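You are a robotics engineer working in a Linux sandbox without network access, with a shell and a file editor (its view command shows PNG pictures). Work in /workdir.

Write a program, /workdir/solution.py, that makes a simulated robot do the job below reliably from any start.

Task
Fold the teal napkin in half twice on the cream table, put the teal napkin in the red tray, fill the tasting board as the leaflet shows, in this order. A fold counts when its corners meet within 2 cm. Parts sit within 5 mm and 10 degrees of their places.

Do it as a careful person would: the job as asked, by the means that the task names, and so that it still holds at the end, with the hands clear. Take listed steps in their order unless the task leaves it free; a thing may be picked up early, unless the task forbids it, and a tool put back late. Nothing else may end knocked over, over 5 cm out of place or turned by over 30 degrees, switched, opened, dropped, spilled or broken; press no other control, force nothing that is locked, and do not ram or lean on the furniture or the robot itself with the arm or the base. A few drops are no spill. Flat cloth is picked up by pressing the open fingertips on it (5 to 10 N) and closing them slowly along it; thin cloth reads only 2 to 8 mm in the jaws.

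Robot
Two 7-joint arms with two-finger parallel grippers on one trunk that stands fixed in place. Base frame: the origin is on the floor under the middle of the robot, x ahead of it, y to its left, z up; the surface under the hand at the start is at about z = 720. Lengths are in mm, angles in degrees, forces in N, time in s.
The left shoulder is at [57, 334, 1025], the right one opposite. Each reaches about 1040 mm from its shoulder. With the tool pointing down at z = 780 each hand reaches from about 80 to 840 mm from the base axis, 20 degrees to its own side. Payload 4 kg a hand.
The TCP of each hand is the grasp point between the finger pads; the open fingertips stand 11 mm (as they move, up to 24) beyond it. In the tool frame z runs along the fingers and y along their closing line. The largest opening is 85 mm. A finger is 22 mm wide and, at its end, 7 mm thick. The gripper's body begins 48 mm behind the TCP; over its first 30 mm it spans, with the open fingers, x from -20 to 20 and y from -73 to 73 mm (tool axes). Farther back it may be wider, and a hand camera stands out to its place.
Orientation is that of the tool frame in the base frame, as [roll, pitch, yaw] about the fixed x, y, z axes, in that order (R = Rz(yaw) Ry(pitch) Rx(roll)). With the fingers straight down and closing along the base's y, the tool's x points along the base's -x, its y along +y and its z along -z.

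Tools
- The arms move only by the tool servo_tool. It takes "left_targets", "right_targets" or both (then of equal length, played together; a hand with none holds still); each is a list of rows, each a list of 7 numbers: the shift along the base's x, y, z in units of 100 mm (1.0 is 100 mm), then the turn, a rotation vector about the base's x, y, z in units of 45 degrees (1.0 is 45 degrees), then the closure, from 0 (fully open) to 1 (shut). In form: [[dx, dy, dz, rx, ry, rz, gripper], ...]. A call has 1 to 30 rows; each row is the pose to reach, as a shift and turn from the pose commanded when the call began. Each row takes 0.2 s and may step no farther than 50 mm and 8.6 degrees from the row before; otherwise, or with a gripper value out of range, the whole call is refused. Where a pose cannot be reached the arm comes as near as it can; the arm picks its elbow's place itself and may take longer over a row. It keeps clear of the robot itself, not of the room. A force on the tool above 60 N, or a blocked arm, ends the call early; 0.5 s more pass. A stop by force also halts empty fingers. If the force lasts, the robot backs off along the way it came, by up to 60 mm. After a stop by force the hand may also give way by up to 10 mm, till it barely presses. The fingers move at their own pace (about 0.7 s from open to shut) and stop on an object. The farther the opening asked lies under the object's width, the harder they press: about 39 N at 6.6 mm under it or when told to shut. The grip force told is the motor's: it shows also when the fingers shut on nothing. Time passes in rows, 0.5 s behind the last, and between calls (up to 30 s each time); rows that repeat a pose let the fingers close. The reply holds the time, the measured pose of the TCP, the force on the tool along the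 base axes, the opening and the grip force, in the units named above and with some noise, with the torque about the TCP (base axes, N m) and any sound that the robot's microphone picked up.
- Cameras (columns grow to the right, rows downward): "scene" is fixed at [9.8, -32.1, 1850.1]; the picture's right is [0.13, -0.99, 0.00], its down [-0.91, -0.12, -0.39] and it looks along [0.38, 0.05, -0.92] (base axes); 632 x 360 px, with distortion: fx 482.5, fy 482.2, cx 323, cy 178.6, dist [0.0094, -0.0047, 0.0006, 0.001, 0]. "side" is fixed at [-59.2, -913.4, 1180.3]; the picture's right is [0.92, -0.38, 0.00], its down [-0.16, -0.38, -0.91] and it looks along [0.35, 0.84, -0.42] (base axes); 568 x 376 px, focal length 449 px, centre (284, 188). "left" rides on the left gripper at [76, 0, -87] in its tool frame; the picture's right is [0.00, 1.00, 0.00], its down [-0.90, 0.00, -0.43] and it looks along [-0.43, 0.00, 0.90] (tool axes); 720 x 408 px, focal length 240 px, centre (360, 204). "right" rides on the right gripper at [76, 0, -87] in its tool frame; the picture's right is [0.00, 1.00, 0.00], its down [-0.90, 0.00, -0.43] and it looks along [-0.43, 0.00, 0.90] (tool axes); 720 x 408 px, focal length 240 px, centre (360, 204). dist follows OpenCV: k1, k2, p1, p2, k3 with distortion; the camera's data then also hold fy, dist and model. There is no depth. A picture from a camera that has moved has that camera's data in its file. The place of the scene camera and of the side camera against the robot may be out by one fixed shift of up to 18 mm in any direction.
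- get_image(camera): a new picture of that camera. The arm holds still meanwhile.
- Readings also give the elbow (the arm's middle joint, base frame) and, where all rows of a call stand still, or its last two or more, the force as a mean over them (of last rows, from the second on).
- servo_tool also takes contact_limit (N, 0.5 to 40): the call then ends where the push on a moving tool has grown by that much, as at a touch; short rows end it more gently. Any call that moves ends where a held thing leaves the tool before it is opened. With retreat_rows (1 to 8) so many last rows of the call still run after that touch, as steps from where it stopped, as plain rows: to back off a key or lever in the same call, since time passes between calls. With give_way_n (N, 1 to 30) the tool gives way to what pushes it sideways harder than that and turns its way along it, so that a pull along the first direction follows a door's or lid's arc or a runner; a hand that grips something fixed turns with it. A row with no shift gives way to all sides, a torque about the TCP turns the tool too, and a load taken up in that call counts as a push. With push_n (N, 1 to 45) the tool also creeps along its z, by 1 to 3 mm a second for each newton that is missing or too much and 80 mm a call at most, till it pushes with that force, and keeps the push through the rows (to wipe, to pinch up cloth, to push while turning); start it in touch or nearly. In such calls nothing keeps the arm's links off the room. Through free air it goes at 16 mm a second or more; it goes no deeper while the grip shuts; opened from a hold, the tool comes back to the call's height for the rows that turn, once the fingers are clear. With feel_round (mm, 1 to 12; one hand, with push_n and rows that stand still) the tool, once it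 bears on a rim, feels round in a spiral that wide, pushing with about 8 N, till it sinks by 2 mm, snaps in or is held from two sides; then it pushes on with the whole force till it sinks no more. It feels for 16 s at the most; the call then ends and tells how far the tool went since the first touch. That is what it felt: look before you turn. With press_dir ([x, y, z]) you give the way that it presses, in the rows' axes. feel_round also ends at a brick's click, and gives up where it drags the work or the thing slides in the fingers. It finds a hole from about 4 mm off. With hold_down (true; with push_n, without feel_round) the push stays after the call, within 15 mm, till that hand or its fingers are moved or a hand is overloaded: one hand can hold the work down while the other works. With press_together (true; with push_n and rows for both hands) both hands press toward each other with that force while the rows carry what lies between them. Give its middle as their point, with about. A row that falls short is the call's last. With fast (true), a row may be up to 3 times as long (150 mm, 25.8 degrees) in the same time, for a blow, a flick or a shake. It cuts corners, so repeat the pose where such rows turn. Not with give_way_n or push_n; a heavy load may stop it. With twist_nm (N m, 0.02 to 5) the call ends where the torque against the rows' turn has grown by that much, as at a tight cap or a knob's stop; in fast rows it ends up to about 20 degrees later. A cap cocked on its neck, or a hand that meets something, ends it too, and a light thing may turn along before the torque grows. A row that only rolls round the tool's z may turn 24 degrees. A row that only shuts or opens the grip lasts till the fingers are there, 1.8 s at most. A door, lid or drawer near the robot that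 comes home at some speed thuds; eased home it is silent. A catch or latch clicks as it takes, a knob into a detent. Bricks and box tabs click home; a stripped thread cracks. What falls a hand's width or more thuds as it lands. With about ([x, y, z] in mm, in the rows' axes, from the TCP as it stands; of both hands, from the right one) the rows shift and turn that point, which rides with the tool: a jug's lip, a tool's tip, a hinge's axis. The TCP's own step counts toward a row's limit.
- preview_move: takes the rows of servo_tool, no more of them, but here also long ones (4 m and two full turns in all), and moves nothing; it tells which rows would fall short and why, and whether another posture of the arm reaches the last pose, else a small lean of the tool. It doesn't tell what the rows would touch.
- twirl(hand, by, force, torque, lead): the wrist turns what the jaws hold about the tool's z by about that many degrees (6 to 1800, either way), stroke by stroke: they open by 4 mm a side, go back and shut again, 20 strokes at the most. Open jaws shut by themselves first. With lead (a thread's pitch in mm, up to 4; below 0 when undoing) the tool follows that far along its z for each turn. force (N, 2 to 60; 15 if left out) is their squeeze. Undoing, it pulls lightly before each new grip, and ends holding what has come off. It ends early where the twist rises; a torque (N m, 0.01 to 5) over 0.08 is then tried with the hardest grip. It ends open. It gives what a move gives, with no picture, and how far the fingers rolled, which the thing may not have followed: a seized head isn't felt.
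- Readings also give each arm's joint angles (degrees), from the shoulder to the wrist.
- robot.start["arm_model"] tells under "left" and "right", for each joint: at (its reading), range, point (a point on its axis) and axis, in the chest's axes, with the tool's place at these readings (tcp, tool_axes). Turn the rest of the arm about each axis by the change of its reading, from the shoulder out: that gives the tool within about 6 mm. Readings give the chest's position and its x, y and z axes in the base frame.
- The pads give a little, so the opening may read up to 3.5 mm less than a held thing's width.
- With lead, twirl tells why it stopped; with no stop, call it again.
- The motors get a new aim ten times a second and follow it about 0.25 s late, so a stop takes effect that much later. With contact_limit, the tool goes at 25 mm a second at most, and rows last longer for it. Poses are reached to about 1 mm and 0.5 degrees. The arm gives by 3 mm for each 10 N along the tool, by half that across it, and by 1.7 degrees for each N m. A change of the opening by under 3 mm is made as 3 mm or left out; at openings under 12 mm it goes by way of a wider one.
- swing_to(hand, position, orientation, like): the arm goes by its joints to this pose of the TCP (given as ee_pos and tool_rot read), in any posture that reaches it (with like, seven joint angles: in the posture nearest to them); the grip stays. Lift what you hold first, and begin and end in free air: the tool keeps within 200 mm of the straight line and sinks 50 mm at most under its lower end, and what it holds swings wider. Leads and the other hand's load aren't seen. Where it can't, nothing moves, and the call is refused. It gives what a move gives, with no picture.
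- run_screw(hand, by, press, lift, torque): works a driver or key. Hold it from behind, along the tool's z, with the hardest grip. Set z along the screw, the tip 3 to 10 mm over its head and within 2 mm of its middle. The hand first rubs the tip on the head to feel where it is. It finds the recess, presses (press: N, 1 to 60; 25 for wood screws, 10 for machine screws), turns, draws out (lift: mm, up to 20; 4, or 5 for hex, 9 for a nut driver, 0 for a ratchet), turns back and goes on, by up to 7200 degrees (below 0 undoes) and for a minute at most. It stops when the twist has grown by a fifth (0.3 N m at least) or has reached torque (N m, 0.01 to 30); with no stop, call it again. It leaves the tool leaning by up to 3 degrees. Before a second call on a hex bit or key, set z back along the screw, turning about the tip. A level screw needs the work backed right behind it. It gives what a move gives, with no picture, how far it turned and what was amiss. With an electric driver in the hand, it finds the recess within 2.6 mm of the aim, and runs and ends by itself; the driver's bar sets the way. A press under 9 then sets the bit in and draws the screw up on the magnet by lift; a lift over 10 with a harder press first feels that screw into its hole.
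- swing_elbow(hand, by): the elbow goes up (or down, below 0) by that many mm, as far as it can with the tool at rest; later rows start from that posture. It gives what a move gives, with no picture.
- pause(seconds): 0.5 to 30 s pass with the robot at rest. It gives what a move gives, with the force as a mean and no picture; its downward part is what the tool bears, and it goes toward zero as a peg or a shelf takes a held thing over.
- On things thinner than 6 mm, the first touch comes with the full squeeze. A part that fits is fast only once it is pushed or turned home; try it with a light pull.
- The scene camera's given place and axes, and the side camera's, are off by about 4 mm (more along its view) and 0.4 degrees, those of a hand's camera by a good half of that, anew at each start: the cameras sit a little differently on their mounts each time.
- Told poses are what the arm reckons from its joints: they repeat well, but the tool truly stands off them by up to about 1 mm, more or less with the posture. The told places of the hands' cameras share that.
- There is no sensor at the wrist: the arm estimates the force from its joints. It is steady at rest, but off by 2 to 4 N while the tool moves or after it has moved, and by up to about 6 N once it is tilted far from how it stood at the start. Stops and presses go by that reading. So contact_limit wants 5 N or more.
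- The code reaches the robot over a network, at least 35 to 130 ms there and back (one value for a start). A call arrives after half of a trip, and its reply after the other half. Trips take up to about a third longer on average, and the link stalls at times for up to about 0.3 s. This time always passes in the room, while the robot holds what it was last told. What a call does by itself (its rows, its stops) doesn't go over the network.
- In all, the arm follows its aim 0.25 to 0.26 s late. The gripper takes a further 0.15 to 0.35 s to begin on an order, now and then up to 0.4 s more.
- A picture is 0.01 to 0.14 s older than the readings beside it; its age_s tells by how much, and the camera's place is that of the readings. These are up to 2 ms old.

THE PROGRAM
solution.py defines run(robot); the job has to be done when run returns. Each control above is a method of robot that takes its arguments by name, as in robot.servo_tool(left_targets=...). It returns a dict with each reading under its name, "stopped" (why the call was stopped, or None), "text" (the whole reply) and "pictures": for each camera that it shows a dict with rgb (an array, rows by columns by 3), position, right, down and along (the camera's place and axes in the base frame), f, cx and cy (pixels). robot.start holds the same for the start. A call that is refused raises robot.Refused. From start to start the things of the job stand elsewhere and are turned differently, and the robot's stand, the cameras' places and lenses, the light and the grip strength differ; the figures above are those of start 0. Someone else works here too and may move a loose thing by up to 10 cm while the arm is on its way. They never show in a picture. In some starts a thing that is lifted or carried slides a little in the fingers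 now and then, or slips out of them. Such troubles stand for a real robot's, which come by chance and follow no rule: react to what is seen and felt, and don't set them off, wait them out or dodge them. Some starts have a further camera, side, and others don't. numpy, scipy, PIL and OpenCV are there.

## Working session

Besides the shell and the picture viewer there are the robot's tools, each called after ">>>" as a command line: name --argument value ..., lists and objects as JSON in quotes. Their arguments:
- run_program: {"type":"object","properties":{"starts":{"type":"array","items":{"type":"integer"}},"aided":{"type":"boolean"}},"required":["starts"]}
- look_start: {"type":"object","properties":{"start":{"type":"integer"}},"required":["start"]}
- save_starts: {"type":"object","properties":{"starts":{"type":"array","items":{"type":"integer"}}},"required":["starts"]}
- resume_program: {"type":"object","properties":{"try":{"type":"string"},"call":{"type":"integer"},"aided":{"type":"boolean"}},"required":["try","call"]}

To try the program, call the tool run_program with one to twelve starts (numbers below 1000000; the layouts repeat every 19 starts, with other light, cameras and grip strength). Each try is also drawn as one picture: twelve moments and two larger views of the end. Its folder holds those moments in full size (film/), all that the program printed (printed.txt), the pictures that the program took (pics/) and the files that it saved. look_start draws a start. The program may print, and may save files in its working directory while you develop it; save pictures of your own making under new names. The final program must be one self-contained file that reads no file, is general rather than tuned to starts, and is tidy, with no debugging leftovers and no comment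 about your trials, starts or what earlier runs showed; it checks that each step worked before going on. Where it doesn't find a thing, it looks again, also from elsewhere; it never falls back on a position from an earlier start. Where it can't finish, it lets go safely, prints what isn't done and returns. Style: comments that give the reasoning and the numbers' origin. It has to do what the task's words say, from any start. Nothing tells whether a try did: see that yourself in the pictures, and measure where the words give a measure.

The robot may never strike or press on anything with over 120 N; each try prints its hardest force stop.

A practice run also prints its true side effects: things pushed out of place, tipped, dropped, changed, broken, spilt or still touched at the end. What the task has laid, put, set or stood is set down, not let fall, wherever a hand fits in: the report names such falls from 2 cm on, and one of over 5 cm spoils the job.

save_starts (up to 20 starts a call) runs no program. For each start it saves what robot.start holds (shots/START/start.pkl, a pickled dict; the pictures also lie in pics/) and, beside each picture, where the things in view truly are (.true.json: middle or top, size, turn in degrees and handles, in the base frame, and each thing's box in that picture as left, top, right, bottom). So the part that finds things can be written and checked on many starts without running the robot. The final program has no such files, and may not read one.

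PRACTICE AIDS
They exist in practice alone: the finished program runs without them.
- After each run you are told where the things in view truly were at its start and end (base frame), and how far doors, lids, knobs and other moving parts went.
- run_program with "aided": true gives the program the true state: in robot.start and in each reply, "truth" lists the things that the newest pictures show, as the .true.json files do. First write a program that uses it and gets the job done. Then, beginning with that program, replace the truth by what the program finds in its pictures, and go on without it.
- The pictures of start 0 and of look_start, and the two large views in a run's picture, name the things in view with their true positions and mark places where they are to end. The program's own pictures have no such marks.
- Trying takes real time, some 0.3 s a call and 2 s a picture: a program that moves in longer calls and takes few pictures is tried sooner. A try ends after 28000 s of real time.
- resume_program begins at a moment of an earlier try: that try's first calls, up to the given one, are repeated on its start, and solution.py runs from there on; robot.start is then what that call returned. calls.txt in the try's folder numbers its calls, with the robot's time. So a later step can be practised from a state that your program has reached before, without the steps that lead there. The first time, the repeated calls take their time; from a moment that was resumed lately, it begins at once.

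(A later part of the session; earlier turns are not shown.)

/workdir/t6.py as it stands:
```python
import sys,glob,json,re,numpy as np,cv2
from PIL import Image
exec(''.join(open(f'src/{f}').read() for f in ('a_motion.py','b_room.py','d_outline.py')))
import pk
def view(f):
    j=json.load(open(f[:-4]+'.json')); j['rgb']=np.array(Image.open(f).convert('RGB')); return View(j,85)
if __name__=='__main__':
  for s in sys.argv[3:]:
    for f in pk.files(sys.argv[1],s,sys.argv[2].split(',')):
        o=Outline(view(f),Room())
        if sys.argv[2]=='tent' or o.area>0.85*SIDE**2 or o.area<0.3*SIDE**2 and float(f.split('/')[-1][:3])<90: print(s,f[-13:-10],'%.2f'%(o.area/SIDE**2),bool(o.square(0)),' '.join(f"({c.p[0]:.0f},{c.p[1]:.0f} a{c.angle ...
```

```bash
cd /workdir; sed -n 216,420p src/f_napkin.py; cat exp/common.py exp/e11.py exp/q.py
```

```text
        way, short = unit(far - near), norm(longer[0][1] - longer[1][1]) - norm(far - near)
        rhombus = short > (13 if again else 9)
        if rhombus:
            for hand, place in ((holder, near + 45 * way), (puller, far - 45 * way)):
                pose = self.pinch_pose(hand, place, bearing(way), 30.0)
                self.job.travel(hand, pose.shifted(30 * UP))
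                now = self.touch(hand, pose)
                if hand == holder:
                    self.arms.play({hand: [now] * 2}, push_n=PINCH_FORCE, press_dir=[0, 0, -1], hold_down=True)
            pull = at((short + 12) * way, 0)
            self.press({puller: [now.shifted(pull * part) for part in (0, 0.25, 0.5, 0.75, 1, 1, 1)]})
            dbg.truth('pulled', 'scene')  #D
            self.press({puller: [now.shifted(pull * part) for part in (0.8, 0.6, 0.5)]})
            self.arms.move({hand: self.arms.pose(hand).shifted(40 * UP) for hand in HANDS}, step=20)
        return rhombus or bool(faulty)

    # ---- folding

    def fold(self, opening, stretch, end):
        """Lifts the fold's line so that both halves hang alike, and draws them over the table's near edge up to x = end.

        Stretched between the hands, the halves cannot hang askew; drawn over the edge, neither lags behind the other.
        """
        arms, edge = self.arms, self.room.near_edge
        dbg.truth('pinched', 'right')  #D
        taken, left, right = {hand: arms.pose(hand) for hand in HANDS}, self.tips("left"), self.tips("right")
        middle, half, turn = (left + right) / 2, (norm(left - right) + stretch) / 2, 90 - bearing(left - right)
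        length = (SIDE - opening) / 2 + 4

        def station(x, height, pitch=30, part=1.0):
            """Both hands' poses. Their fingers point back, as far as reach allows, the way that the cloth will trail."""
            for pitch in sorted(range(0, 46, 3), key=lambda other: abs(other - pitch)):
                poses = {}
                for hand, side in zip(HANDS, (1, -1)):
                    pose = taken[hand].turned(turn * part)
                    pose.lean = pose.lean * [1 - part, 1] - pitch * heading(0)
                    tips = at([x, middle[1]] + side * half * heading(90 - turn * (1 - part)), middle[2] + height)
                    poses[hand] = pose.but(p=tips - TIP * pose.axes[:, 2])
                if all(arms.reaches(hand, pose) for hand, pose in poses.items()):
                    break
            return poses

        def through(stations, **options):
            self.carry({hand: [poses[hand] for poses in stations] for hand in HANDS}, **options)

        # The hems go down in the gap between the table and the robot's stand, which may be only 50 mm wide.
        # They splay by 20 mm each way, so they first pass the stand's top and then the table's, which is lower.
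        dip = max(edge - 50, STAND[0] + 22)
        through([station(middle[0], 20, 0, 0), station(middle[0], 60, 0, 0)], step=20)
        dbg.log('  lifted', dbg.ws())  #D
        through([station(middle[0], length + 45, 0, 0), station(edge + 70, length + 45), station(dip + 24, length + 45)], step=20, rest=3)
        dbg.truth('hang', 'right'); dbg.log('  ', dbg.ws())  #D
        through([station(dip + 24, length - 6), station(dip, length - 10), station(dip, 20)], step=16, rest=2)
        dbg.truth('dipped', 'right')  #D
        through([station(edge + 30, 20), station(edge + 110, 18), station(edge + 190, 14), station(end, 14)], step=14)
        dbg.truth('dragged', 'right')  #D
        self.lay_over(dict.fromkeys(HANDS, heading(0)))
        arms.move({hand: arms.pose(hand).shifted([-28, 90 * side, 60]).but(lean=(0, 0)) for hand, side in zip(HANDS, (1, -1))}, step=25)
        self.centre = np.array([end - SIDE / 4, middle[1]])

    def pitched(self, hand, like, tips, way, pitch):
        """The pose `like` with its fingertips at `tips`, pointing back against `way` by `pitch` or as reach allows."""
        for pitch in sorted(range(-21, 46, 3), key=lambda other: abs(other - pitch)):
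            pose = like.but(lean=(like.lean @ perp(way)) * perp(way) - pitch * way)
            pose.p = tips - TIP * pose.axes[:, 2]
            if self.arms.reaches(hand, pose):
                break
        return pose

    def lay_over(self, ways):
        """Lets go of a fold and rises slantwise along the way that it was drawn, so that its ridge falls forwards."""
        now = {hand: self.arms.pose(hand).but(opening=20.0) for hand in ways}
        self.arms.move(now, rest=2)
        self.arms.move({hand: [now[hand].shifted(at(15 * way, 40)), now[hand].shifted(at(18 * way, 80))] for hand, way in ways.items()}, step=16)

    def first_fold(self, corners):
        right, left = (corners[0].p + corners[1].p) / 2, (corners[2].p + corners[3].p) / 2
        across, grips = unit(left - right), {}
        for hand, hem, side in (("right", right, -1), ("left", left, 1)):
            grips[hand] = self.pinch_pose(hand, hem - side * HEM_DEPTH * across, bearing(across), 50.0)
            self.job.travel(hand, grips[hand].shifted(50 * UP))
        self.pinch_layers(grips, 1)
        self.fold(50.0, 8, self.spot.centre[0] + SIDE / 4)

    def oblong(self, height=400.0, yaw=-90.0):
        """The rectangle round the folded napkin, its first axis the longer."""
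        outline = self.look(height, yaw, TABLE + 4)
        box = outline.rectangle()
        if box.size[0] < box.size[1]:
            box = Box(box.centre, box.yaw + 90, box.size[::-1], 0)
        return box, outline

    def crease(self, start, end):
        """Dabs a fold's loop flat between two places, so that it can no longer roll."""
        yaw, count = self.arms.allowed_yaw("right", (start + end) / 2, bearing(end - start) + 90, 180), round(norm(end - start) / 100)
        poses = [Pose(at(start + (end - start) * (i + 0.5) / count, TABLE + tip_reach(45) + 1), yaw, opening=45.0) for i in range(count)]
        self.job.travel("right", poses[0].shifted(30 * UP))
        for pose in poses:
            self.job.go({"right": [pose.shifted(30 * UP), pose.shifted(8 * UP), pose, pose, pose, pose.shifted(30 * UP)]})

    def slide(self, box, centre, turn):
        """Presses the wide-open fingertips on the folded napkin, which then slides and turns with them as a whole."""
        yaw = self.arms.allowed_yaw("right", box.centre, box.yaw + 90, 180, -140 - turn / 2)
        pose = Pose(at(box.centre, TABLE + tip_reach(FULL_OPEN) + 3), yaw)
        self.job.travel("right", pose.shifted(16 * UP))
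        now = self.touch("right", pose)
        self.arms.move({"right": now.but(p=at(centre, now.p[2]), yaw=now.yaw + turn)}, step=20, push_n=5, press_dir=[0, 0, -1])
        self.job.go({"right": self.arms.pose("right").shifted(60 * UP)})
        self.centre = centre

    def second_fold(self):
        box, outline = self.oblong(yaw=-180)
        loop = box.centre + (box.size[1] / 2 - 9) * box.axes[1] * np.sign(box.axes[1][0])
        self.crease(loop - box.axes[0] * SIDE / 2, loop + box.axes[0] * SIDE / 2)
        dbg.truth('creased', 'scene')  #D
        # The hands can only work side by side, so the long way must lie along x; the first fold's loop goes to the left.
        self.slide(box, self.spot.centre, wrap(-box.yaw, 180) % 180)
        box, outline = self.oblong()
        box.yaw = wrap(box.yaw, 180)
        near, far = (getattr(outline.corner_near(p, 35), "p", p) for p in box.corners()[:2])
        way, grips = unit(far - near), {}
        across = perp(way)
        for hand, side, depth, lean in (("right", -1, *dbg.var('R', (17, 0))), ("left", 1, *dbg.var('L', (21, 21)))):
            # The hands are 12 cm apart, so their cameras face outwards and one has to lean away. That is the one on the
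            # first fold: on the loose hems, the lower layer would slide into the gap under a leaning fingertip.
            # It takes 66 mm between the fingers for the lower layer to rise into the ridge too.
            place = outline.edge_towards((near + far) / 2 + SIDE / 4 * across, side * across) - side * depth * across
            pose = Pose(at(place, TABLE + 11 * np.sin(np.radians(lean))), bearing(way) + side * 270, -lean * side * across, dbg.var('op', 66.0))
            grips[hand] = pose.but(p=pose.p - tip_reach(pose.opening) * pose.axes[:, 2])
            self.job.travel(hand, grips[hand].shifted(at(100 * side * across, 150)))
            self.job.go({hand: grips[hand].shifted(40 * UP)})
        # Left to itself, the lower layer rucks up beside a finger and stays partly outside the grip.
        # So the left hand, where the layers are one, first lifts both into a tent for the right hand to shut on.
        self.pinch_layers({"left": grips["left"]}, 2)
        self.carry({"left": self.arms.pose("left").shifted(dbg.var('lift', 15) * UP)}, step=8)
        dbg.truth('stage', 'right')  #D
        self.pinch_layers({"right": grips["right"]}, 2)
        self.carry({"left": self.arms.pose("left").shifted(-dbg.var('lift', 15) * UP)}, step=8)
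        self.fold(66.0, 6.5, max(self.room.near_edge + 191, 480))
        self.spine = heading(0)

    def fold_twice(self):
        def action():
            corners = self.spread()
            dbg.log('FLAT', self.arms.reply['clock'], dbg.now())  #D
            self.first_fold(corners)
            self.second_fold()
            self.folded()

        try:
            self.job.retry(action, lambda: self.put_down(self.spot.centre))
        finally:
            self.put_down(self.spot.centre)

    # ---- tray

    def folded(self, height=330.0):
        """The rectangle round the twice folded napkin, its first axis towards the last fold."""
        outline = self.look(height, z=TABLE + 6)
        box = outline.rectangle()
        turns = round(wrap(bearing(self.spine) - box.yaw) / 90)
        box = Box(box.centre, box.yaw + 90 * turns, box.size[::-1] if turns % 2 else box.size, 0)
        self.spine = box.axes[0]
        return box, outline

    def into_tray(self, tray):
        """Draws the napkin over the tray's rim by its last fold. It never hangs, so its layers stay on each other."""
        box, outline = self.folded()

        def trouble(way):
            stage = tray.centre - 220 * way
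            tight = max(self.room.table.distance(stage) + 110, 0) + max(125 - self.room.gap(stage, ["tray"]), 0)
            tight += norm(self.arms.overreach("right", Pose(at(stage, TABLE + 15), 0)))
            return norm(stage - box.centre) + 10 * tight + 0.3 * abs(wrap(bearing(way) - box.yaw))

        way = min((heading(tray.yaw + 90 * k) for k in range(4)), key=trouble)
        stage = tray.centre - 220 * way
        for _ in range(3):
            turn = wrap(bearing(way) - box.yaw)
            if abs(turn) < 12 and abs((stage - box.centre) @ perp(way)) < 25 and -15 < (stage - box.centre) @ way < 80:
                break
            self.slide(box, stage, turn)
            self.spine = way
            box, outline = self.folded()
            dbg.truth('staged'); dbg.log('  turn', round(turn), 'left', round(wrap(bearing(way) - box.yaw)), (stage - box.centre).round())  #D
        # One finger stands on the layers and the other on the table behind the fold, which it pushes up between the pads.
        ridge = 34.0
        place = outline.edge_towards(box.centre, self.spine) + (7 - ridge) / 2 * self.spine
        pose = self.pinch_pose("right", place, box.yaw + 90, ridge + 7)
        pose.lean -= 2 * self.spine
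        self.job.travel("right", pose.shifted(60 * UP))
        if not self.pinch("right", pose, box.yaw + 180, 4, 5.0):
            raise Setback("the fingers shut on no cloth")
        dbg.truth('spine', 'right')  #D
        # The fingertips pass 25 mm over the rim, and go on as they sink to the tray's floor, to keep the cloth taut.
        end, taken = tray.centre + (box.size[0] / 2 - ridge) * way, self.arms.pose("right").turned(wrap(bearing(way) - box.yaw))
        course = [(at(place + 8 * self.spine, TABLE + 45), 10), (at(end - 110 * way, TABLE + 45), 25), (at(end - 20 * way, TABLE + 40), 30), (at(end, TABLE + 20), 30)]
        poses = [self.pitched("right", taken, point, way, pitch) for point, pitch in course]
        self.carry({"right": poses}, step=14)
        dbg.truth('drawn', 'right')  #D
        self.lay_over({"right": way})
        self.centre, self.spine = tray.centre, way
        box, outline = self.folded()
        if np.abs(tray.local(outline.points)).max() > 108:
            raise GiveUp("the napkin lies on the tray's rim")

import time,os,glob
class Limit(Exception): pass
class Dbg:
    a=None; cap=1e9
    def log(s,*a):
        with open('log.txt','a') as f: print(*a,file=f)
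    V={}
    def var(s,k,d): return s.V.get(k,d)
    def limit(s):
        if s.a.reply['clock']>s.cap: raise Limit()
    def ws(s): return ' '.join(f"{h[0]} {s.a.width(h)}/{s.a.squeeze(h):.0f}" for h in HANDS)
    def own(s):
        n=s.a.truth.get('teal napkin'); return n and np.array(n['own_corners'])
    def truth(s,tag,cam=None):
        if not s.a.aided: 
            s.log(s.a.reply['clock'],tag); return
        if cam: s.a.picture(cam)
        o=s.own(); d=lambda i,j:round(norm(o[i]-o[j])); n=s.a.truth['teal napkin']
        s.log(s.a.reply['clock'],'#%d'%s.a.n,tag,o.astype(int).tolist(),'d',d(0,1),d(1,2),d(2,3),d(3,0),'x',d(0,2),d(1,3),'top',n['top_z'],'open',n['lies_open'])
    def cloth(s,tag,o,held=None):
        s.truth(tag)
        if o.area: s.log('    area %.2f'%(o.area/SIDE**2),o.whole,o.rectangle().size.round(1),[(c.p.round().tolist(),round(c.angle),np.round(c.lengths).tolist(),round(c.blunt))+(() if held is None else (round(norm(at(c.p,TABLE)-held)),)) for c in o.corners if c.angle<125])
    NAMES={'table':'cream table','board':'tasting board','rack':'garnish rack','leaflet':'tasting leaflet','tray':'red tray','number':'table number','spoon':'gelato spoon','wafer':'wafer roll'}
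    def near(s,name,xy):
        name=s.NAMES.get(name,name if 'taster' in name else name+' taster')
        c=[t for t in getattr(s.a,'all',[]) if t['name']==name]
        return min(c,key=lambda t:norm(np.array(t.get('centre',t.get('top'))[:2])-xy[:2]),default=None)
    def found(s,name,box,rating):
        t=s.near(name,box.centre)
        s.log('  found',name,'%.2f'%rating,box.centre.round(),*(('err',(box.centre-t.get('centre',t.get('top'))[:2]).round(1),'' if name in FLAVOURS else round(wrap(box.yaw-t['yaw'],90),1)) if t else ()))
    def aim(s,name,xy):
        s.cur=name; t=s.near(name,xy); s.log(s.a.reply['clock'],'#%d'%s.a.n,'AIM',name,(xy[:2]-t['centre'][:2]).round(1) if t else '')
    def part(s,tag,parts=None,mouth=None):
        a=s.a; out=[]; r=a.reply; snd=[l for l in r['text'].split('\n') if 'click' in l or 'thud' in l]
        if a.aided and tag in('LOST',): a.picture('scene')
        if parts: s.foot=parts.foot_place(); out=['foot',s.foot.round(1)]+(['to mouth',(s.foot-mouth).round(1)] if mouth is not None else [])
        t=s.near(s.cur,s.foot) if hasattr(s,'foot') else None
        if t: out+=['true',np.array(t['centre'][:2]+t['foot_top_z'][:1]).astype(int),'tilt',t['tilt'],'yaw',t['yaw']]
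        s.log('  ',r['clock'],tag,*out,'w',a.width('left'),a.squeeze('left'),'F',a.force('left').round(),*snd)
dbg=Dbg(); log=dbg.log; np.set_printoptions(suppress=True)
class X(Arms):
    def __init__(s,robot):
        super().__init__(robot); s.truth={}; s.keep(robot.start); s.aided=bool(s.truth); dbg.a=s; s.n=0
    def keep(s,r):
        if r.get('truth'):
            s.all=r['truth']
            for t in r['truth']: s.truth[t['name']]=t
    def call(s,tool,**k):
        r=super().call(tool,**k); s.keep(r); s.n+=1
        if r['stopped'] and 'contact_limit' not in k: log('STOP',tool,r['stopped'])
        odd=[l[:170]+str([np.round(r[h+'_elbow']).tolist() for h in HANDS]) for l in r['text'].split('\n') if 'short' in l or 'sound' in l or 'heard' in l]
        if odd: log('TEXT',r['clock'],odd)
        return r
    def picture(s,c):
        r=s.robot.get_image(camera=c); s.keep(r); s.n+=1
        return View(r['pictures'][c], s.width(c), s.lens[c]) if c in HANDS else None
    def thing(s,name): return s.truth.get(name)
    def st(s,h,tag=''):
        p=s.pose(h); log(f"{tag} t={s.reply['clock']} {h} p={p.p} yaw={p.yaw:.1f} lean={p.lean.round(1)} F={s.force(h)} w={s.width(h)} q={np.round(s.reply[h+'_joint angles']).tolist()}")
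def home(a):
    r=a.call('swing_to',hand='left',position=[340,330,1050],orientation=[180,0,-90],like=[0,20,-10,90,5,70,80]); a.unwrap_yaw('left')
def start_no(): return int(os.getcwd().split('start')[-1])
run0=run; Arms=X
Dbg.now=lambda s:time.strftime('%M:%S')
def run(robot):
    k=start_no(); dbg.cap=380; dbg.V=dict(lift=(15,24)[k%2],napkin=not 1900<=k<3800,board=k>=1900)
    try: run0(robot)
    except Limit: log('LIMIT')
def resume(robot,run,start):
    a=X(robot)
    for h in HANDS:
        if a.width(h)<12: a.opening[h]=0.0
    import sys,re; sys.path.insert(0,'/workdir'); import tr
    T={t['name']:t for t in tr.truth(start%19)}; a.picture('scene'); T.update(a.truth); room=Room()
    for k,(size,height,radius) in SHAPES.items():
        t=T[dbg.NAMES.get(k,k+' taster')]; box=Box(t.get('centre',t.get('top')),wrap(t['yaw']+90,90),size,height,radius)
        if k=='table': room.table=box
        else: room.things[k]=box
    for l in open(f'/workdir/runs/{run}_start{start}/log.txt'):
        m=re.match(r'lens (\w+) \[(.*?)\]',l)
        if m: a.lens[m[1]]=np.array(m[2].split(),float)
    job=Job(a,room); n=Napkin(job,np.array(T['teal napkin']['centre'][:2])); n.choose_spot()
    return a,job,n
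def wid(a,tag=''):
    log('   ',a.reply['clock'],tag,*[f"{h[0]} z={a.pose(h).p[2]} w={a.width(h)} s={a.squeeze(h)} F={a.force(h).round()}" for h in HANDS])
def ws(a): return ' '.join(f"{h[0]} {a.width(h)}/{a.squeeze(h):.0f}" for h in HANDS)
def push(a,rows,force=8): a.play(rows,push_n=force,press_dir=[0,0,-1])
def pinch2(n,grips,force=8,rows=9,again=3):
    a=n.arms; out=[]
    n.job.go({h:[p.shifted(9*UP),p.shifted(3*UP)] for h,p in grips.items()},step=30)
    now={h:a.pose(h) for h in grips}
    push(a,{h:[p]*3+[p.but(opening=o) for o in np.linspace(p.opening,0,rows+1)] for h,p in now.items()},force); out.append(ws(a))
    for k in range(again):
        loose=[h for h in grips if a.width(h)>4 or a.squeeze(h)<15]
        if not loose: break
        push(a,{h:[a.pose(h).but(opening=o) for o in (a.width(h)+6+4*k,0)] for h in loose},force); out.append(ws(a))
    log('  ',a.reply['clock'],'pinch',' | '.join(out))
def unpinch2(n,grips,force=8):
    a=n.arms
    push(a,{h:[a.pose(h).but(opening=o) for o in np.linspace(12,p.opening-2,5)] for h,p in grips.items()},force)
    n.job.go({h:a.pose(h).shifted(14*UP) for h in grips})
def grips2(n,opening=66,depth=(26,24),lean=(13,13),bias=0):
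    box,outline=n.oblong(); box.yaw=wrap(box.yaw,180); near,far=[outline.corner_near(p,35).p for p in box.corners()[:2]]
    way=unit(far-near); across,grips=perp(way),{}; box.centre=(near+far)/2+75*across
    for hand,side,d,l in zip(('right','left'),(-1,1),depth,lean):
        place=outline.edge_towards(box.centre-bias*way,side*across)-side*d*across
        pose=Pose(at(place,TABLE+11*np.sin(np.radians(l))),bearing(way)+side*270,-l*side*across,opening)
        grips[hand]=pose.but(p=pose.p-tip_reach(opening)*pose.axes[:,2])
        n.job.travel(hand,grips[hand].shifted(at(100*side*across,150)))
        n.job.go({hand:grips[hand].shifted(40*UP)})
    return grips,way,across,box
def scan(n,offsets,opening=66,rows=9,**k):
    grips,way,across,box=grips2(n,opening,bias=0,**k)
    for d in offsets:
        g={h:p.shifted(at(d*way,0)) for h,p in grips.items()}; log('offset',d)
        n.job.go({h:p.shifted(20*UP) for h,p in g.items()})
        pinch2(n,g,rows=rows); dbg.truth('pinched','right'); unpinch2(n,g)
    dbg.truth('end','right')
def fold2(n,opening=66,force=8,stretch=2,rows=9,drag=70,low=22,pitch=0,release=(24,30,35),**k):
    a=n.arms; grips,way,across,box=grips2(n,opening,**k)
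    pinch2(n,grips,force,rows); dbg.truth('pinched','right')
    ends={h:a.pose(h).but(opening=0.0).shifted(at(s*stretch/2*across,0)) for h,s in zip(grips,(-1,1))}
    L=SIDE/2-opening/2+4; c=n.over_table(L+8,L-6,low); x0=c[0][0]+drag-110
    def pose(g,x,z,p=0):
        q=g.but(lean=g.lean-p*way); return q.but(p=g.p+TIP*g.axes[:,2]+at(x*way,z)-TIP*q.axes[:,2])
    n.carry({h:[pose(g,0,20),pose(g,0,L+35),pose(g,-x0,L+35)] for h,g in ends.items()},step=20,rest=3); dbg.truth('hang','right')
    n.carry({h:[pose(g,110-drag-b,z) for b,z in c] for h,g in ends.items()},step=22); dbg.truth('down','right')
    n.carry({h:[pose(g,110,low,pitch)] for h,g in ends.items()},step=14); dbg.truth('dragged','right'); wid(a)
    now={h:a.pose(h).but(opening=release[0]) for h in HANDS}; a.move(now,rest=2); dbg.truth('opened','right')
    a.move({h:[p.shifted(at(release[1]*way,release[2])),p.shifted(at(1.2*release[1]*way,release[2]+40))] for h,p in now.items()},step=14)
    n.job.go({h:a.pose(h).shifted(at(90*s*across,60)) for h,s in zip(HANDS,(1,-1))}); n.spine=way; n.centre=box.centre+30*way
    dbg.truth('end','scene')
def fold3(n,opening=70,force=8,stretch=2,rows=9,low=14,dip=30,pitch=30,release=(20,15,40),shake=0,**k):
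    a=n.arms; grips,way,across,box=grips2(n,opening,**k)
    pinch2(n,grips,force,rows); dbg.truth('pinched','right')
    tips={h:n.tips(h) for h in grips}; mid=(tips['left']+tips['right'])/2; span=norm(tips['left']-tips['right'])+stretch; turn=-bearing(way)
    base={h:a.pose(h).but(opening=0.0) for h in grips}; L=SIDE/2-opening/2+4; edge=n.room.near_edge; x0=max(edge-35,(edge+150)/2)
    def pose(h,x,z,p=0,t=1):
        q=base[h].turned(turn*t); q=q.but(lean=q.lean-p*heading(0)); s=1 if h=='left' else -1
        return q.but(p=at(np.array([x,mid[1]])+s*span/2*heading(90-turn*(1-t)),mid[2]+z)-TIP*q.axes[:,2])
    n.carry({h:[pose(h,mid[0],20,0,0),pose(h,mid[0],L+45,0,0),pose(h,x0+60,L+45,pitch),pose(h,x0,L+45,pitch)] for h in HANDS},step=20,rest=4); dbg.truth('hang','right'); a.picture('side')
    n.carry({h:[pose(h,x0,dip,pitch)] for h in HANDS},step=20,rest=2); dbg.truth('dipped','right')
    n.carry({h:[pose(h,edge+30,dip,pitch),pose(h,edge+110,low+4,pitch),pose(h,edge+190,low,pitch)] for h in HANDS},step=14); dbg.truth('dragged','right'); wid(a)
    now={h:a.pose(h).but(opening=release[0]) for h in HANDS}; a.move(now,rest=2); dbg.truth('opened','right'); way=heading(0)
    a.move({h:[p.shifted(at(release[1]*way,release[2])),p.shifted(at(1.2*release[1]*way,release[2]+40))] for h,p in now.items()},step=14)
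    n.job.go({h:a.pose(h).shifted(at(90*s*across,60)) for h,s in zip(HANDS,(1,-1))}); n.spine=way; n.centre=np.array([edge+120,mid[1]])
    dbg.truth('end','scene')
def g2(n,opening=66,depth=(22,22),lean=(13,13),tilt=(0,0)):
    box,outline=n.oblong(); box.yaw=wrap(box.yaw,180)
    near,far=(getattr(outline.corner_near(p,35),"p",p) for p in box.corners()[:2])
    way,grips=unit(far-near),{}; across=perp(way); opening=np.ones(2)*opening
    for hand,side,d,l,t,o in zip(('right','left'),(-1,1),depth,lean,tilt,opening):
        place=outline.edge_towards((near+far)/2+SIDE/4*across,side*across)-side*d*across
        pose=Pose(at(place,TABLE+11*np.sin(np.radians(abs(l)))),bearing(way)+side*270,-l*side*across+t*way,o)
        grips[hand]=pose.but(p=pose.p-tip_reach(o)*pose.axes[:,2])
        n.job.travel(hand,grips[hand].shifted(at(100*side*across,150)))
        n.job.go({hand:grips[hand].shifted(40*UP)})
    return grips
def mom(a,tag):
    log('    ',a.reply['clock'],tag,*[f"{h[0]} z={a.pose(h).p[2]} lean={a.pose(h).lean.round(1)} w={a.width(h)} F={a.force(h).round()} M={a.reply[h+'_moment']}" for h in HANDS])
def p2(n,grips,force=8,lead=0,rows=9,stages=1,pics=False):
    a=n.arms
    n.job.go({h:[p.shifted(9*UP),p.shifted(3*UP)] for h,p in grips.items()},step=30); mom(a,'above')
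    now={h:a.pose(h) for h in grips}
    parts={'left':[1]*3+list(np.linspace(1,0,rows+1))+[0]*lead,'right':[1]*(3+lead)+list(np.linspace(1,0,rows+1))} if lead>=0 else {'right':[1]*3+list(np.linspace(1,0,rows+1))+[0]*-lead,'left':[1]*(3-lead)+list(np.linspace(1,0,rows+1))}
    N=len(parts['left']); cuts=[0,N] if stages==1 else [0]+list(np.linspace(4,N,stages).astype(int))
    for i,j in zip(cuts,cuts[1:]):
        push(a,{h:[a.pose(h).but(opening=grips[h].opening*q) for q in parts[h][i:j]] for h in grips},force); mom(a,'st')
        if pics and i and j<N: dbg.truth('stage','right')
    n.tighten(grips,2); log('  pinched',ws(a))
def fold_tray(n):
    src=Napkin.second_fold
    cr,sl=n.crease,n.slide; n.crease=lambda *a:None; n.slide=lambda *a:None; ob=n.oblong; first=[1]
    def oblong(**k):
        if first: first.pop(); return Box((0,0),0,(1,1),0),None
        return ob(**k)
    n.oblong=oblong; n.second_fold(); n.crease,n.slide=cr,sl
    n.into_tray(n.room.things['tray']); dbg.truth('END','scene')
def gv(n,**k): return g2(n,**{**dict(depth=(17,21),lean=(0,21)),**k})
def seq(n,grips,lift=15,force=8):
    a=n.arms
    for h in ('left','right'):
        p=grips[h]; n.job.go({h:[p.shifted(9*UP),p.shifted(3*UP)]},step=30); now=a.pose(h)
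        push(a,{h:[now.but(opening=p.opening*q) for q in [1]*3+list(np.linspace(1,0,10))]},force); n.tighten([h],2)
        if h=='left': n.job.go({h:a.pose(h).shifted(lift*UP)},step=8); dbg.truth('stage','right')
    n.job.go({'left':a.pose('left').shifted(-lift*UP)}); log('  pinched',ws(a))
def hang(n,stretch=6.5):
    a=n.arms; dbg.truth('pinched','right')
    e={h:a.pose(h).shifted([0,s*stretch/2,0]) for h,s in zip(HANDS,(1,-1))}
    a.move({h:[p.shifted(20*UP),p.shifted(60*UP),p.shifted(170*UP)] for h,p in e.items()},step=20,rest=3); dbg.truth('hang','right'); log('  ',ws(a))
def run(robot):
    f=sorted(glob.glob('/workdir/q/*.py'))[0]; src=open(f).read(); os.rename(f,'variant.txt'); log('VARIANT',f,src.split('\n')[1])
    g=globals(); g['robot']=robot; exec(src,g)
```

```bash
cd /workdir; cat src/g_parts.py
```

```text
# ----------------------------------------------------------- tasting board

class Parts:
    """Moves the tasters and pegs with the left hand."""

    TASTER_GRIP = 43.0   # TCP above a taster's foot: the pads then hold its rim and stay clear of the board
    WELL_DEPTH = 14.0

    def __init__(self, job, scout):
        self.job, self.arms, self.room, self.scout = job, job.arms, job.room, scout
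        self.taken = None   # the pose in which the held part was taken
        self.foot = None    # its lower end, in the tool's axes
        self.seated = {}    # what is in the board, with its place in the board's axes

    # ---- handling

    def foot_place(self):
        pose = self.arms.pose("left")
        return pose.p + pose.axes @ self.foot

    def with_foot_at(self, point, turn):
        pose = self.taken.turned(turn)
        return pose.but(p=point - pose.axes @ self.foot)

    def roomiest(self, poses, without):
        """Of some poses, the nearest one that has room enough."""
        def merit(pose):
            turn = abs(pose.yaw - self.arms.yaw["left"])
            return min(self.room.hand_gap(pose, without), 12) - 0.02 * turn - 0.1 * norm(pose.lean) - norm(self.arms.overreach("left", pose))
        return max(poses, key=merit)

    def yaws(self, place):
        return self.arms.middle_yaw("left", place) + np.arange(-140, 141, 10)

    def holds(self):
        """Empty jaws either reach their opening without force, or are shut."""
        if self.arms.squeeze("left") < 1.2 or self.arms.width("left") < 1.5:
            self.job.loads.pop("left", None)
        return "left" in self.job.loads

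    def carry(self, goal, without=()):
        self.job.travel("left", goal, without)
        if not self.holds():
            raise Setback("the part slipped from the fingers")

    def grasp(self, pose, foot, width, opening, radius):
        """Goes down round a part, shuts the jaws to `opening`, and lifts the part clear of its hole."""
        self.job.go({"left": pose.shifted(32 * UP)}, step=30)
        self.job.go({"left": pose}, step=5, contact_limit=10)
        self.job.go({"left": pose.but(opening=opening)}, rest=3)
        self.taken = self.arms.pose("left")
        self.foot = self.taken.axes.T @ (foot - self.taken.p) * [1, 0, 1]   # the jaws have centred it
        dbg.part('gripped', self)  #D
        if self.arms.width("left") < width + 3:
            self.job.loads["left"] = (norm(self.foot), radius)
        if not self.holds():
            raise Setback("the fingers missed the part")
        self.job.go({"left": self.taken.shifted(28 * UP)}, step=10)

    def release(self, opening):
        """Lets go, rises, and gives the picture from there."""
        now = self.arms.pose("left").but(opening=opening)
        self.job.loads.pop("left", None)
        self.arms.move({"left": now}, rest=3)
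        self.arms.move({"left": [now.shifted(15 * UP), now.shifted(55 * UP)]}, step=16)
        dbg.part('released')  #D
        return self.arms.picture("left")

    def lower(self, mouth, turn, depth, force=7):
        """Lowers the part at a place until it bears or is that deep; gives how far below the place its foot has come."""
        above = self.with_foot_at(mouth + 6 * UP, turn)
        self.job.go({"left": above}, step=16)
        self.job.go({"left": above})   # a second go takes out what the first fell short by
        dbg.part('above', self, mouth)  #D
        self.arms.move({"left": above.shifted(-(depth + 6) * UP)}, step=2.5, contact_limit=force)
        dbg.part('lowered', self, mouth)  #D
        if not self.holds():
            raise Setback("the part slipped from the fingers")
        return mouth[2] - self.foot_place()[2]

    def feel_in(self, mouth):
        """Feels round for the hole that the part has missed; gives the same as `lower`."""
        self.arms.play({"left": [self.arms.pose("left")] * 3}, push_n=8, press_dir=[0, 0, -1], feel_round=4)
        dbg.part('felt', self, mouth); dbg.log(self.arms.reply['text'][:200])  #D
        return mouth[2] - self.foot_place()[2]

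    def bare_places(self, without=()):
        """Places on the table round the board, and how far each is from the nearest thing or edge."""
        places = self.room.things["board"].place(lattice(np.arange(-90, 270, 10), np.arange(-200, 210, 10), [0])[:, :2])
        return places, np.minimum(self.room.gap(places, without), -self.room.table.distance(places))

    # ---- board

    def board_place(self, local, height=BOARD_TOP):
        return at(self.room.things["board"].place(local), TABLE + height)

    def find_board(self):
        """Finds the board anew; what is in it has moved with it."""
        self.scout.search("board")
        board = self.room.things["board"]
        view = self.job.view("left", board.centre, 250 + self.job.loads.get("left", (0,))[0] / 2, 180)
        seen = [(local, place[:2]) for local, place in self.scout.holes(view) if local not in self.seated.values()]
        if seen:
            board.centre = board.centre + np.median([place - board.place(local) for local, place in seen], axis=0)
        for name, local in self.seated.items():
            self.room.things[name].centre = board.place(local)
        dbg.found('board', board, len(seen))  #D

    # ---- tasters

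    def taster_top(self, name):
        """Finds the hole in the top of the taster that the hand hovers over."""
        view = self.arms.picture("left")
        box = self.scout.confirm(name, view)
        top = view.hole(at(box.centre, TABLE + TASTER_TOP), PEGS["wafer"].bore, 8)
        if top is None:
            raise Setback(f"the {name} taster's top is not to be seen")
        return top[:2]

    def take_taster(self, name):
        def grip(xy, yaw):
            return self.job.leaning("left", at(xy, TABLE + self.TASTER_GRIP), 0, yaw, 70.0, level=True)

        if self.holds():
            return
        centre = self.room.things[name].centre
        pose = self.roomiest([grip(centre, yaw) for yaw in self.yaws(centre)], [name])
        self.job.travel("left", pose.shifted(85 * UP))
        centre = self.room.things[name].centre = self.taster_top(name)
        dbg.aim(name + ' taster', centre)  #D
        self.grasp(grip(centre, pose.yaw), at(centre, TABLE), 49.5, 45.0, 28)

    def over(self, name, foot, height):
        """Carries the held taster to above a place, turned so that the jaws have room to open; gives that turn."""
        poses = [self.with_foot_at(foot, yaw - self.taken.yaw).but(opening=62.0) for yaw in self.yaws(foot)]
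        turn = self.roomiest(poses, [name]).yaw - self.taken.yaw
        self.carry(self.with_foot_at(foot + height * UP, turn), [name])
        return turn

    def stand(self, name, area=None):
        """Stands the held taster on the nearest free place, well away from an area if one is given."""
        places, free = self.bare_places([name])
        merit = np.minimum(free, 62) - 0.01 * np.linalg.norm(places - self.foot_place()[:2], axis=1)
        foot = at(places[np.argmax(merit + (np.minimum(area.distance(places) - 130, 0) if area else 0))], TABLE)
        self.lower(foot, self.over(name, foot, 25), 12)
        self.room.things[name].centre = foot[:2]
        self.release(64.0)

    def clear_away(self, area):
        """Moves the tasters that are near an area of the table to free places on the left."""
        def set_aside(name):
            self.take_taster(name)
            self.stand(name, area)

        for name in sorted(FLAVOURS, key=lambda name: -self.room.things[name].centre[1]):
            if area.distance(self.room.things[name].centre) < 78:
                self.job.park("right")
                self.job.retry(lambda: set_aside(name), lambda: self.recover(name))

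    def seat_taster(self, name):
        self.take_taster(name)
        mouth = self.board_place(WELLS[name])
        turn = self.over(name, mouth - 10 * UP, 60)
        # The taster hides its well, but the board's edges show whether that is still in its place.
        board = self.room.things["board"]
        rating = rate([self.arms.picture("left")], model("board"), board.centre[None], board.yaw)[0]
        dbg.log('  board there %.2f' % rating)  #D
        if rating < 0.2:
            raise Setback("the board was not where it had been")
        depth = self.lower(mouth, turn, self.WELL_DEPTH + 10)
        if depth < 6:
            depth = self.feel_in(mouth)
        if depth < 6:
            self.job.lift("left")
            self.stand(name)
            raise Setback(f"the {name} taster would not go into its well")
        box = self.room.things[name]
        box.centre = mouth[:2]
        top = self.release(62.0).hole(mouth + (TASTER_TOP - self.WELL_DEPTH) * UP, PEGS["wafer"].bore)
        dbg.log('  top', None if top is None else (top - mouth).round(1))  #D
        if top is None:
            raise Setback(f"the {name} taster does not sit in its well")
        box.height, self.seated[name] = box.height + BOARD_TOP - self.WELL_DEPTH, WELLS[name]

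    # ---- pegs

    def take_peg(self, kind):
        """Takes the peg of that kind that is nearest to the hand's camera, with the jaws on its flat faces."""
        if self.holds():
            return
        peg, slot = PEGS[kind], min((y for y, other in self.room.slots.items() if other == kind), default=None)
        if slot is None:
            raise GiveUp(f"no {kind} is left in the rack")

        def grip():
            rack = self.room.things["rack"]
            foot = at(rack.place((0, slot)), TABLE + RACK_FLOOR)
            return self.job.leaning("left", foot + (peg.length - 4) * UP, 0, rack.yaw + 90, 28.0, level=True), foot

        self.job.travel("left", self.job.in_reach("left", grip()[0].shifted(110 * UP)))
        self.scout.confirm("rack", self.arms.picture("left"))
        dbg.aim(kind, grip()[1])  #D
        self.grasp(*grip(), peg.thickness, peg.squeeze_to, 15)
        del self.room.slots[slot]

    def find_foot(self, kind, mouth, turn):
        """Holds the peg over bare table near a place, and measures where its end is, at the height taken for it."""
        places, free = self.bare_places()
        background = places[np.argmax(np.minimum(free, 45) - 0.02 * np.linalg.norm(places - mouth[:2] - [100, 0], axis=1))]
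        pose = self.with_foot_at(at(background, max(mouth[2] + 35, TABLE + 80)), turn)
        foot = pose.p + pose.axes @ self.foot
        sight = foot - pose.p - pose.axes @ HAND_CAMERA
        self.carry(pose.shifted(at(sight[:2] * (foot[2] - TABLE) / sight[2], 0)))
        foot = self.arms.picture("left").peg_end(self.foot_place(), PEGS[kind].end)
        if foot is None:
            raise Setback(f"the {kind}'s end is not to be seen")
        dbg.part('foot %s w %.1f' % ((foot - self.foot_place())[:2].round(1), dbg.band), self)  #D
        pose = self.arms.pose("left")
        self.foot = pose.axes.T @ (foot - pose.p)

    def insert(self, kind, name, local, height):
        """Takes a peg and sets it into the hole at that place of the board and that height."""
        peg, board, mouth = PEGS[kind], self.room.things["board"], self.board_place(local, height)
        self.take_peg(kind)
        turn = board.yaw + 90 - self.taken.yaw
        for attempt in range(3):
            self.find_foot(kind, mouth, turn)
            self.carry(self.with_foot_at(mouth + 35 * UP, turn))
            found = self.arms.picture("left").hole(mouth, peg.bore)
            dbg.log('  hole', None if found is None else (found - mouth).round(1), round(dbg.contrast, 2))  #D
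            if found is None:
                raise Setback(f"the hole for the {kind} is not to be seen")
            # A wafer would break if it were driven home, so it is let go just short of the bottom.
            depth = self.lower(found, turn, peg.depth - 3, 5) if kind == "wafer" else self.lower(found, turn, peg.depth + 10)
            if depth < 6 and attempt:
                depth = self.feel_in(found)
            if depth >= 6:
                break
            # It has touched beside the hole, which tells its true length below the fingers.
            self.foot = self.foot + self.arms.pose("left").axes.T @ (min(depth, 0) * UP)
        else:
            raise Setback(f"the {kind} would not go into its hole")
        view, foot = self.release(24.0), height - peg.depth
        # A peg may lean in its hole, which moves its upper part by some millimetres.
        leans = found[:2] + lattice(range(-8, 9, 2), range(-8, 9, 4), [0])[:, :2]
        rating = rate([view], [(kind, peg_points(kind, (0, 0), foot))], leans, board.yaw).max()
        dbg.log('  stands %.2f' % rating)  #D
        if rating < 0.3:
            raise Setback(f"the {kind} does not stand in its hole")
        self.room.things[name] = Box(found, board.yaw, (peg.thickness, peg.width), foot + peg.length)
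        self.seated[name] = local

    # ---- all

    def recover(self, source):
        """Gets the hand clear, and finds the part's source again if it was lost."""
        holding = self.holds()
        dbg.part('LOST' if not holding else 'recover')  #D
        self.job.lift("left")
        if not holding:
            self.scout.search(source)

    def put_back(self):
        """Sets a part that could not be placed down where it was taken."""
        if self.holds():
            self.job.lift("left")
            self.carry(self.taken.shifted(45 * UP))
            self.arms.move({"left": self.taken}, step=3, contact_limit=6)
            self.release(self.arms.width("left") + 15)
        elif self.arms.pose("left").p[2] < TABLE + 90:
            self.job.lift("left")

    def fill(self):
        """Goes through the leaflet's steps in their order; gives what was left undone."""
        def into_board(local, kind):
            name = f"{kind} in hole {list(HOLES).index(local) + 1}"
            return name, "rack", partial(self.insert, kind, name, local, BOARD_TOP)

        def wafer(flavour):
            if flavour not in self.seated:
                raise GiveUp("its taster is not in the board")
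            self.insert("wafer", "wafer in " + flavour, WELLS[flavour], BOARD_TOP - self.WELL_DEPTH + TASTER_TOP)

        def recover(source):
            self.recover(source)
            self.find_board()

        pegs, undone = [into_board(local, kind) for local, kind in HOLES.items()], []
        steps = pegs[:1] + [(name + " taster", name, partial(self.seat_taster, name)) for name in FLAVOURS]
        steps += [("wafer in " + name, "rack", partial(wafer, name)) for name in FLAVOURS] + pegs[1:]
        self.job.park("right")
        for name, source, action in steps:
            dbg.log('STEP', name, self.arms.reply['clock'])  #D
            try:
                self.job.retry(action, partial(recover, source), 4)
            except GiveUp as why:
                undone.append(f"{name}: {why}")
                dbg.log('GIVEUP', undone[-1])  #D
                self.put_back()
        return undone
```

```bash
cd /workdir; sed -i "s/'b_room.py','d_outline.py'/'b_room.py','c_find.py','d_outline.py'/" t6.py; python3 t6.py 046 tent 61 63 65 71; python3 t6.py 046 look 57 58 59 60 61 62 66 69 71 74; cat fs.py ss.py
```

```text
61 /09 0.49 False (587,47 a85 l29 b1.5) (382,-185 a97 l218 b2.5) (561,-325 a96 l23 b2.5) (593,-311 a65 l17 b0.4)
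61 /13 0.69 False (592,27 a77 l29 b1.5) (485,85 a98 l113 b1.5) (322,-178 a99 l284 b1.8) (569,-319 a104 l17 b0.3)
63 /11 0.60 False (594,115 a108 l64 b1.4) (518,177 a90 l98 b1.0) (585,-226 a54 l49 b4.8)
63 /20 0.50 False (583,144 a44 l43 b0.0) (367,-69 a96 l294 b2.0) (579,-278 a50 l17 b0.0)
65 /10 0.48 False (549,-5 a99 l44 b2.6) (471,25 a89 l69 b2.6) (369,-123 a104 l29 b5.0) (368,-271 a97 l104 b2.5) (499,-351 a93 l20 b1.4) (535,-363 a82 l40 b1.6)
65 /15 0.63 False (552,1 a115 l48 b1.4) (480,71 a86 l103 b0.4) (287,-181 a88 l295 b8.9) (537,-367 a46 l68 b15.3)
71 /10 0.54 False (539,-14 a121 l64 b1.5) (480,18 a98 l68 b2.3) (343,-249 a101 l69 b2.2) (519,-395 a70 l23 b1.7) (542,-368 a117 l21 b0.3)
71 /14 0.36 False (503,51 a92 l54 b2.8) (453,25 a122 l54 b1.3) (370,-100 a95 l84 b4.4) (538,-352 a52 l28 b2.6)
57 044 0.19 False (501,-28 a66 l53 b5.0) (398,-159 a93 l89 b3.6) (557,-203 a95 l29 b4.6) (561,-66 a106 l24 b3.4)
57 117 0.96 True (300,-13 a100 l114 b0.3) (306,-314 a85 l298 b2.8) (611,-296 a92 l302 b2.9) (593,14 a89 l294 b2.4)
57 134 0.99 True (298,-16 a100 l306 b0.6) (315,-320 a90 l303 b3.1) (623,-308 a92 l306 b3.0) (605,-0 a89 l306 b2.2)
58 066 0.19 False (538,-89 a72 l44 b3.3) (415,-183 a110 l44 b2.6) (479,-281 a95 l29 b1.5) (554,-270 a74 l19 b4.7) (561,-239 a92 l18 b3.8) (583,-127 a103 l54 b2.0)
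58 129 0.99 True (349,-26 a98 l304 b0.2) (366,-329 a90 l301 b1.8) (668,-303 a96 l300 b3.4) (655,6 a91 l307 b1.1)
58 146 0.98 True (351,-27 a98 l305 b0.7) (380,-330 a93 l301 b1.8) (682,-316 a95 l300 b3.4) (662,-13 a92 l302 b0.9)
59 063 0.20 False (566,52 a77 l54 b2.1) (435,-60 a85 l28 b6.2) (515,-153 a116 l29 b0.3) (600,-142 a78 l50 b4.3) (617,23 a107 l54 b2.5)
59 132 0.98 True (359,84 a100 l114 b0.2) (373,-224 a92 l291 b1.4) (663,-192 a102 l44 b4.7) (653,120 a88 l297 b1.6)
59 149 0.97 True (357,81 a99 l129 b0.1) (388,-223 a95 l292 b1.2) (683,-211 a100 l49 b5.0) (665,96 a88 l297 b1.9)
60 062 0.24 False (373,-141 a108 l24 b1.3) (352,-168 a119 l33 b2.3) (398,-278 a68 l24 b3.2) (524,-270 a83 l64 b2.8) (551,-85 a84 l29 b4.1) (502,-66 a74 l29 b2.3)
60 123 0.95 True (296,12 a101 l299 b0.2) (291,-294 a52 l33 b6.9) (596,23 a87 l298 b1.3) (587,-290 a92 l237 b10.9)
60 158 0.98 True (315,30 a88 l273 b3.7) (603,-300 a83 l285 b3.8) (623,-3 a96 l83 b0.5) (308,-288 a89 l292 b12.4)
60 192 0.97 True (312,20 a90 l288 b3.4) (611,-299 a83 l273 b4.0) (623,-6 a97 l108 b1.2) (313,-296 a89 l293 b11.6)
60 225 0.97 True (313,23 a90 l284 b3.4) (610,-298 a84 l228 b4.2) (622,-5 a100 l104 b0.8) (313,-293 a91 l292 b11.0)
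61 044 0.23 False (470,33 a88 l34 b1.0) (340,-19 a90 l94 b3.8) (358,-151 a61 l23 b4.5) (476,-160 a77 l54 b3.4) (521,16 a101 l53 b2.5)
61 171 0.99 True (285,31 a99 l303 b0.5) (302,-275 a89 l296 b1.1) (598,-255 a98 l295 b3.0) (587,51 a99 l302 b0.6)
62 063 0.22 False (554,-10 a78 l57 b1.2) (436,-123 a104 l29 b2.2) (604,-195 a83 l23 b4.6) (605,-36 a101 l54 b2.0)
62 124 0.95 True (288,78 a97 l218 b0.9) (288,-215 a91 l208 b2.3) (589,-213 a95 l299 b2.4) (588,96 a95 l298 b0.9)
62 140 0.99 True (288,79 a98 l304 b1.0) (296,-225 a95 l302 b1.8) (600,-223 a94 l303 b2.5) (596,84 a94 l304 b1.0)
66 064 0.23 False (580,52 a59 l59 b5.3) (453,-97 a92 l79 b2.6) (551,-162 a120 l24 b1.0) (626,-135 a94 l24 b5.3) (632,10 a112 l23 b3.8)
66 155 0.96 True (362,69 a94 l203 b0.8) (365,-215 a96 l83 b0.7) (660,-246 a85 l295 b2.8) (669,65 a93 l303 b3.7)
66 187 0.97 True (381,97 a97 l298 b0.3) (377,-211 a92 l296 b1.5) (672,-221 a96 l69 b0.7) (680,76 a100 l296 b1.4)
66 202 0.99 True (390,100 a96 l302 b0.4) (376,-210 a90 l307 b2.1) (683,-214 a97 l302 b0.6) (692,90 a99 l302 b1.5)
69 044 0.22 False (462,107 a79 l39 b1.8) (330,-13 a95 l64 b4.6) (416,-94 a122 l83 b2.0) (496,-76 a86 l49 b3.5) (517,85 a92 l57 b2.3)
69 140 0.96 False (278,83 a93 l219 b1.9) (587,-226 a87 l233 b2.8) (556,90 a105 l108 b1.3) (291,-204 a107 l108 b2.3)
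69 177 0.91 True (354,148 a94 l239 b2.7) (301,-156 a99 l296 b1.9) (595,-208 a91 l59 b3.0) (633,77 a78 l34 b3.9)
69 213 0.89 False (290,69 a98 l262 b1.0) (314,-194 a96 l88 b4.0) (604,-210 a95 l64 b3.3) (603,92 a91 l109 b3.1)
71 032 0.22 False (463,-5 a86 l34 b1.1) (339,-69 a123 l24 b0.3) (309,-88 a105 l34 b4.6) (433,-216 a83 l74 b3.0) (513,-31 a99 l53 b2.3)
71 039 0.22 False (462,-5 a83 l30 b1.4) (340,-69 a121 l24 b0.1) (310,-87 a107 l33 b4.1) (433,-216 a83 l74 b3.1) (513,-31 a99 l53 b2.4)
71 182 0.97 True (287,1 a99 l44 b3.4) (299,-304 a85 l299 b1.0) (598,-278 a99 l299 b2.3) (584,31 a90 l296 b3.0)
71 198 0.99 True (286,-0 a97 l74 b3.2) (310,-308 a91 l302 b0.7) (613,-292 a100 l303 b2.3) (596,12 a92 l302 b2.8)
74 079 0.21 False (636,-44 a49 l63 b7.3) (496,-160 a97 l29 b2.3) (662,-239 a89 l28 b4.8)
74 174 0.88 False (399,-7 a87 l273 b2.0) (402,-320 a99 l171 b3.4) (627,-342 a98 l54 b0.5) (707,-55 a91 l243 b1.6)
74 206 0.98 True (375,-48 a99 l283 b3.1) (394,-359 a87 l290 b3.7) (684,-331 a95 l59 b2.3) (678,-33 a99 l74 b2.5)
74 222 1.00 True (375,-49 a97 l302 b3.5) (397,-361 a87 l297 b3.7) (696,-343 a97 l298 b2.4) (684,-43 a100 l84 b2.3)
"""fs.py RUN starts: compact story of the folds"""
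import sys,re,ast,numpy as np,itertools
run=sys.argv[1]
import glob
starts=sys.argv[2:] or sorted([d.split('start')[-1] for d in glob.glob(f'runs/{run}_start*')],key=int)
for s in starts:
    out=[]; on=False; L=open(f'runs/{run}_start{s}/log.txt').read().split('\n'); n=0
    for i,l in enumerate(L):
        if l.startswith('FLAT'): on=True; out.append('\n  F'+l.split()[1].split('.')[0]); n=0
        if not on: continue
        m=re.match(r'\s*([\d.]+) #\d+ (\w+) (\[\[.*\]\]) d .* top ([\d.]+)',l)
        if m:
            o=np.array(ast.literal_eval(m[3])); D=sorted(np.linalg.norm(o[a]-o[b]) for a,b in itertools.combinations(range(4),2))
            v=f'{D[-1]:.0f}' if D[-1]<120 else (f'{D[0]:.0f},{D[1]:.0f}' if D[1]<120 else 'flat')
            z=''
            if m[2]=='hang': z='z'+'/'.join(str(k) for k in o[:,2]-o[:,2].min())
            if m[2]=='pinched' and D[1]<120: z='L%.0f/%.0f'%tuple(d for d in (np.linalg.norm(o[a]-o[(a+1)%4]) for a in range(4)) if d>120)
            if m[2]=='look':
                r=re.search(r'\[\s*([\d.]+)\s+([\d.]+)\s*\]',L[i+1]); z=f'[{float(r[1]):.0f}x{float(r[2]):.0f}]t{int(float(m[4]))-720}' if r else ''
            if m[2] not in('dipped','staged','END') and v!='flat': out.append(f'{m[2][:4]} {v}{z}')
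            if m[2]=='dragged' and D[-1]>120: out.append('\n   ')
        elif re.match(r'\s+(pinched|again|lifted|l \d)',l): out.append(re.sub(r'\s+',' ',l.strip()).replace('pinched ','P').replace('again ','A').replace('lifted ','U').replace('l ','').replace(' r ','|'))
        elif l.startswith(('SETB','GIVE','STOP','TEXT')): out.append(l[:60])
        elif l.startswith('DONE folding'): out.append('\n   ')
        elif 'pinch right' in l: out.append('p'+l.split(' w ')[1].split()[0])
    print(s,*out)
"""ss.py RUN starts: compact story of the spread"""
import sys,re,ast,numpy as np,glob
run=sys.argv[1]
starts=sys.argv[2:] or sorted([d.split('start')[-1] for d in glob.glob(f'runs/{run}_start*')],key=int)
for s in starts:
    out=[]; L=open(f'runs/{run}_start{s}/log.txt').read().split('\n')
    for i,l in enumerate(L):
        if l.startswith('FLAT'): out.append('FLAT'+l.split()[1].split('.')[0]); break
        m=re.match(r'\s*([\d.]+) (?:#\d+ )?(\w+)(?: (\[\[.*\]\]) d (\d+) (\d+) (\d+) (\d+) x (\d+) (\d+))?',l)
        if m and m[2] in('look','fan','tent','trailed','pulled'):
            a=re.search(r'area ([\d.]+)',L[i+1]); t=f'\n  {float(m[1]):.0f} ' if m[2]=='look' else ''
            if m[3]: out.append(t+m[2]+(f'({a[1]})' if a else '')+(f'x{m[8]}/{m[9]}' if m[2] in('fan','tent') else '[%s %s %s %s]'%m.groups()[3:7]))
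            else: out.append(t+m[2]+(f'({a[1]})' if a else ''))
        elif ' pinch ' in l: out.append(l.split()[1][0].upper()+l.split(' op ')[1].split()[0].split('.')[0]+':'+l.split(' w ')[1].split()[0])
        elif l.startswith(('  hem','  tip','  flat')): out.append(' '.join(l.split()[:1]+(l.split()[1:] if 'flat' in l else [])))
        elif l.startswith(('SETB','GIVE','STOP','TEXT','LIM')): out.append('!'+l[8:50])
    print(s,*out)
```

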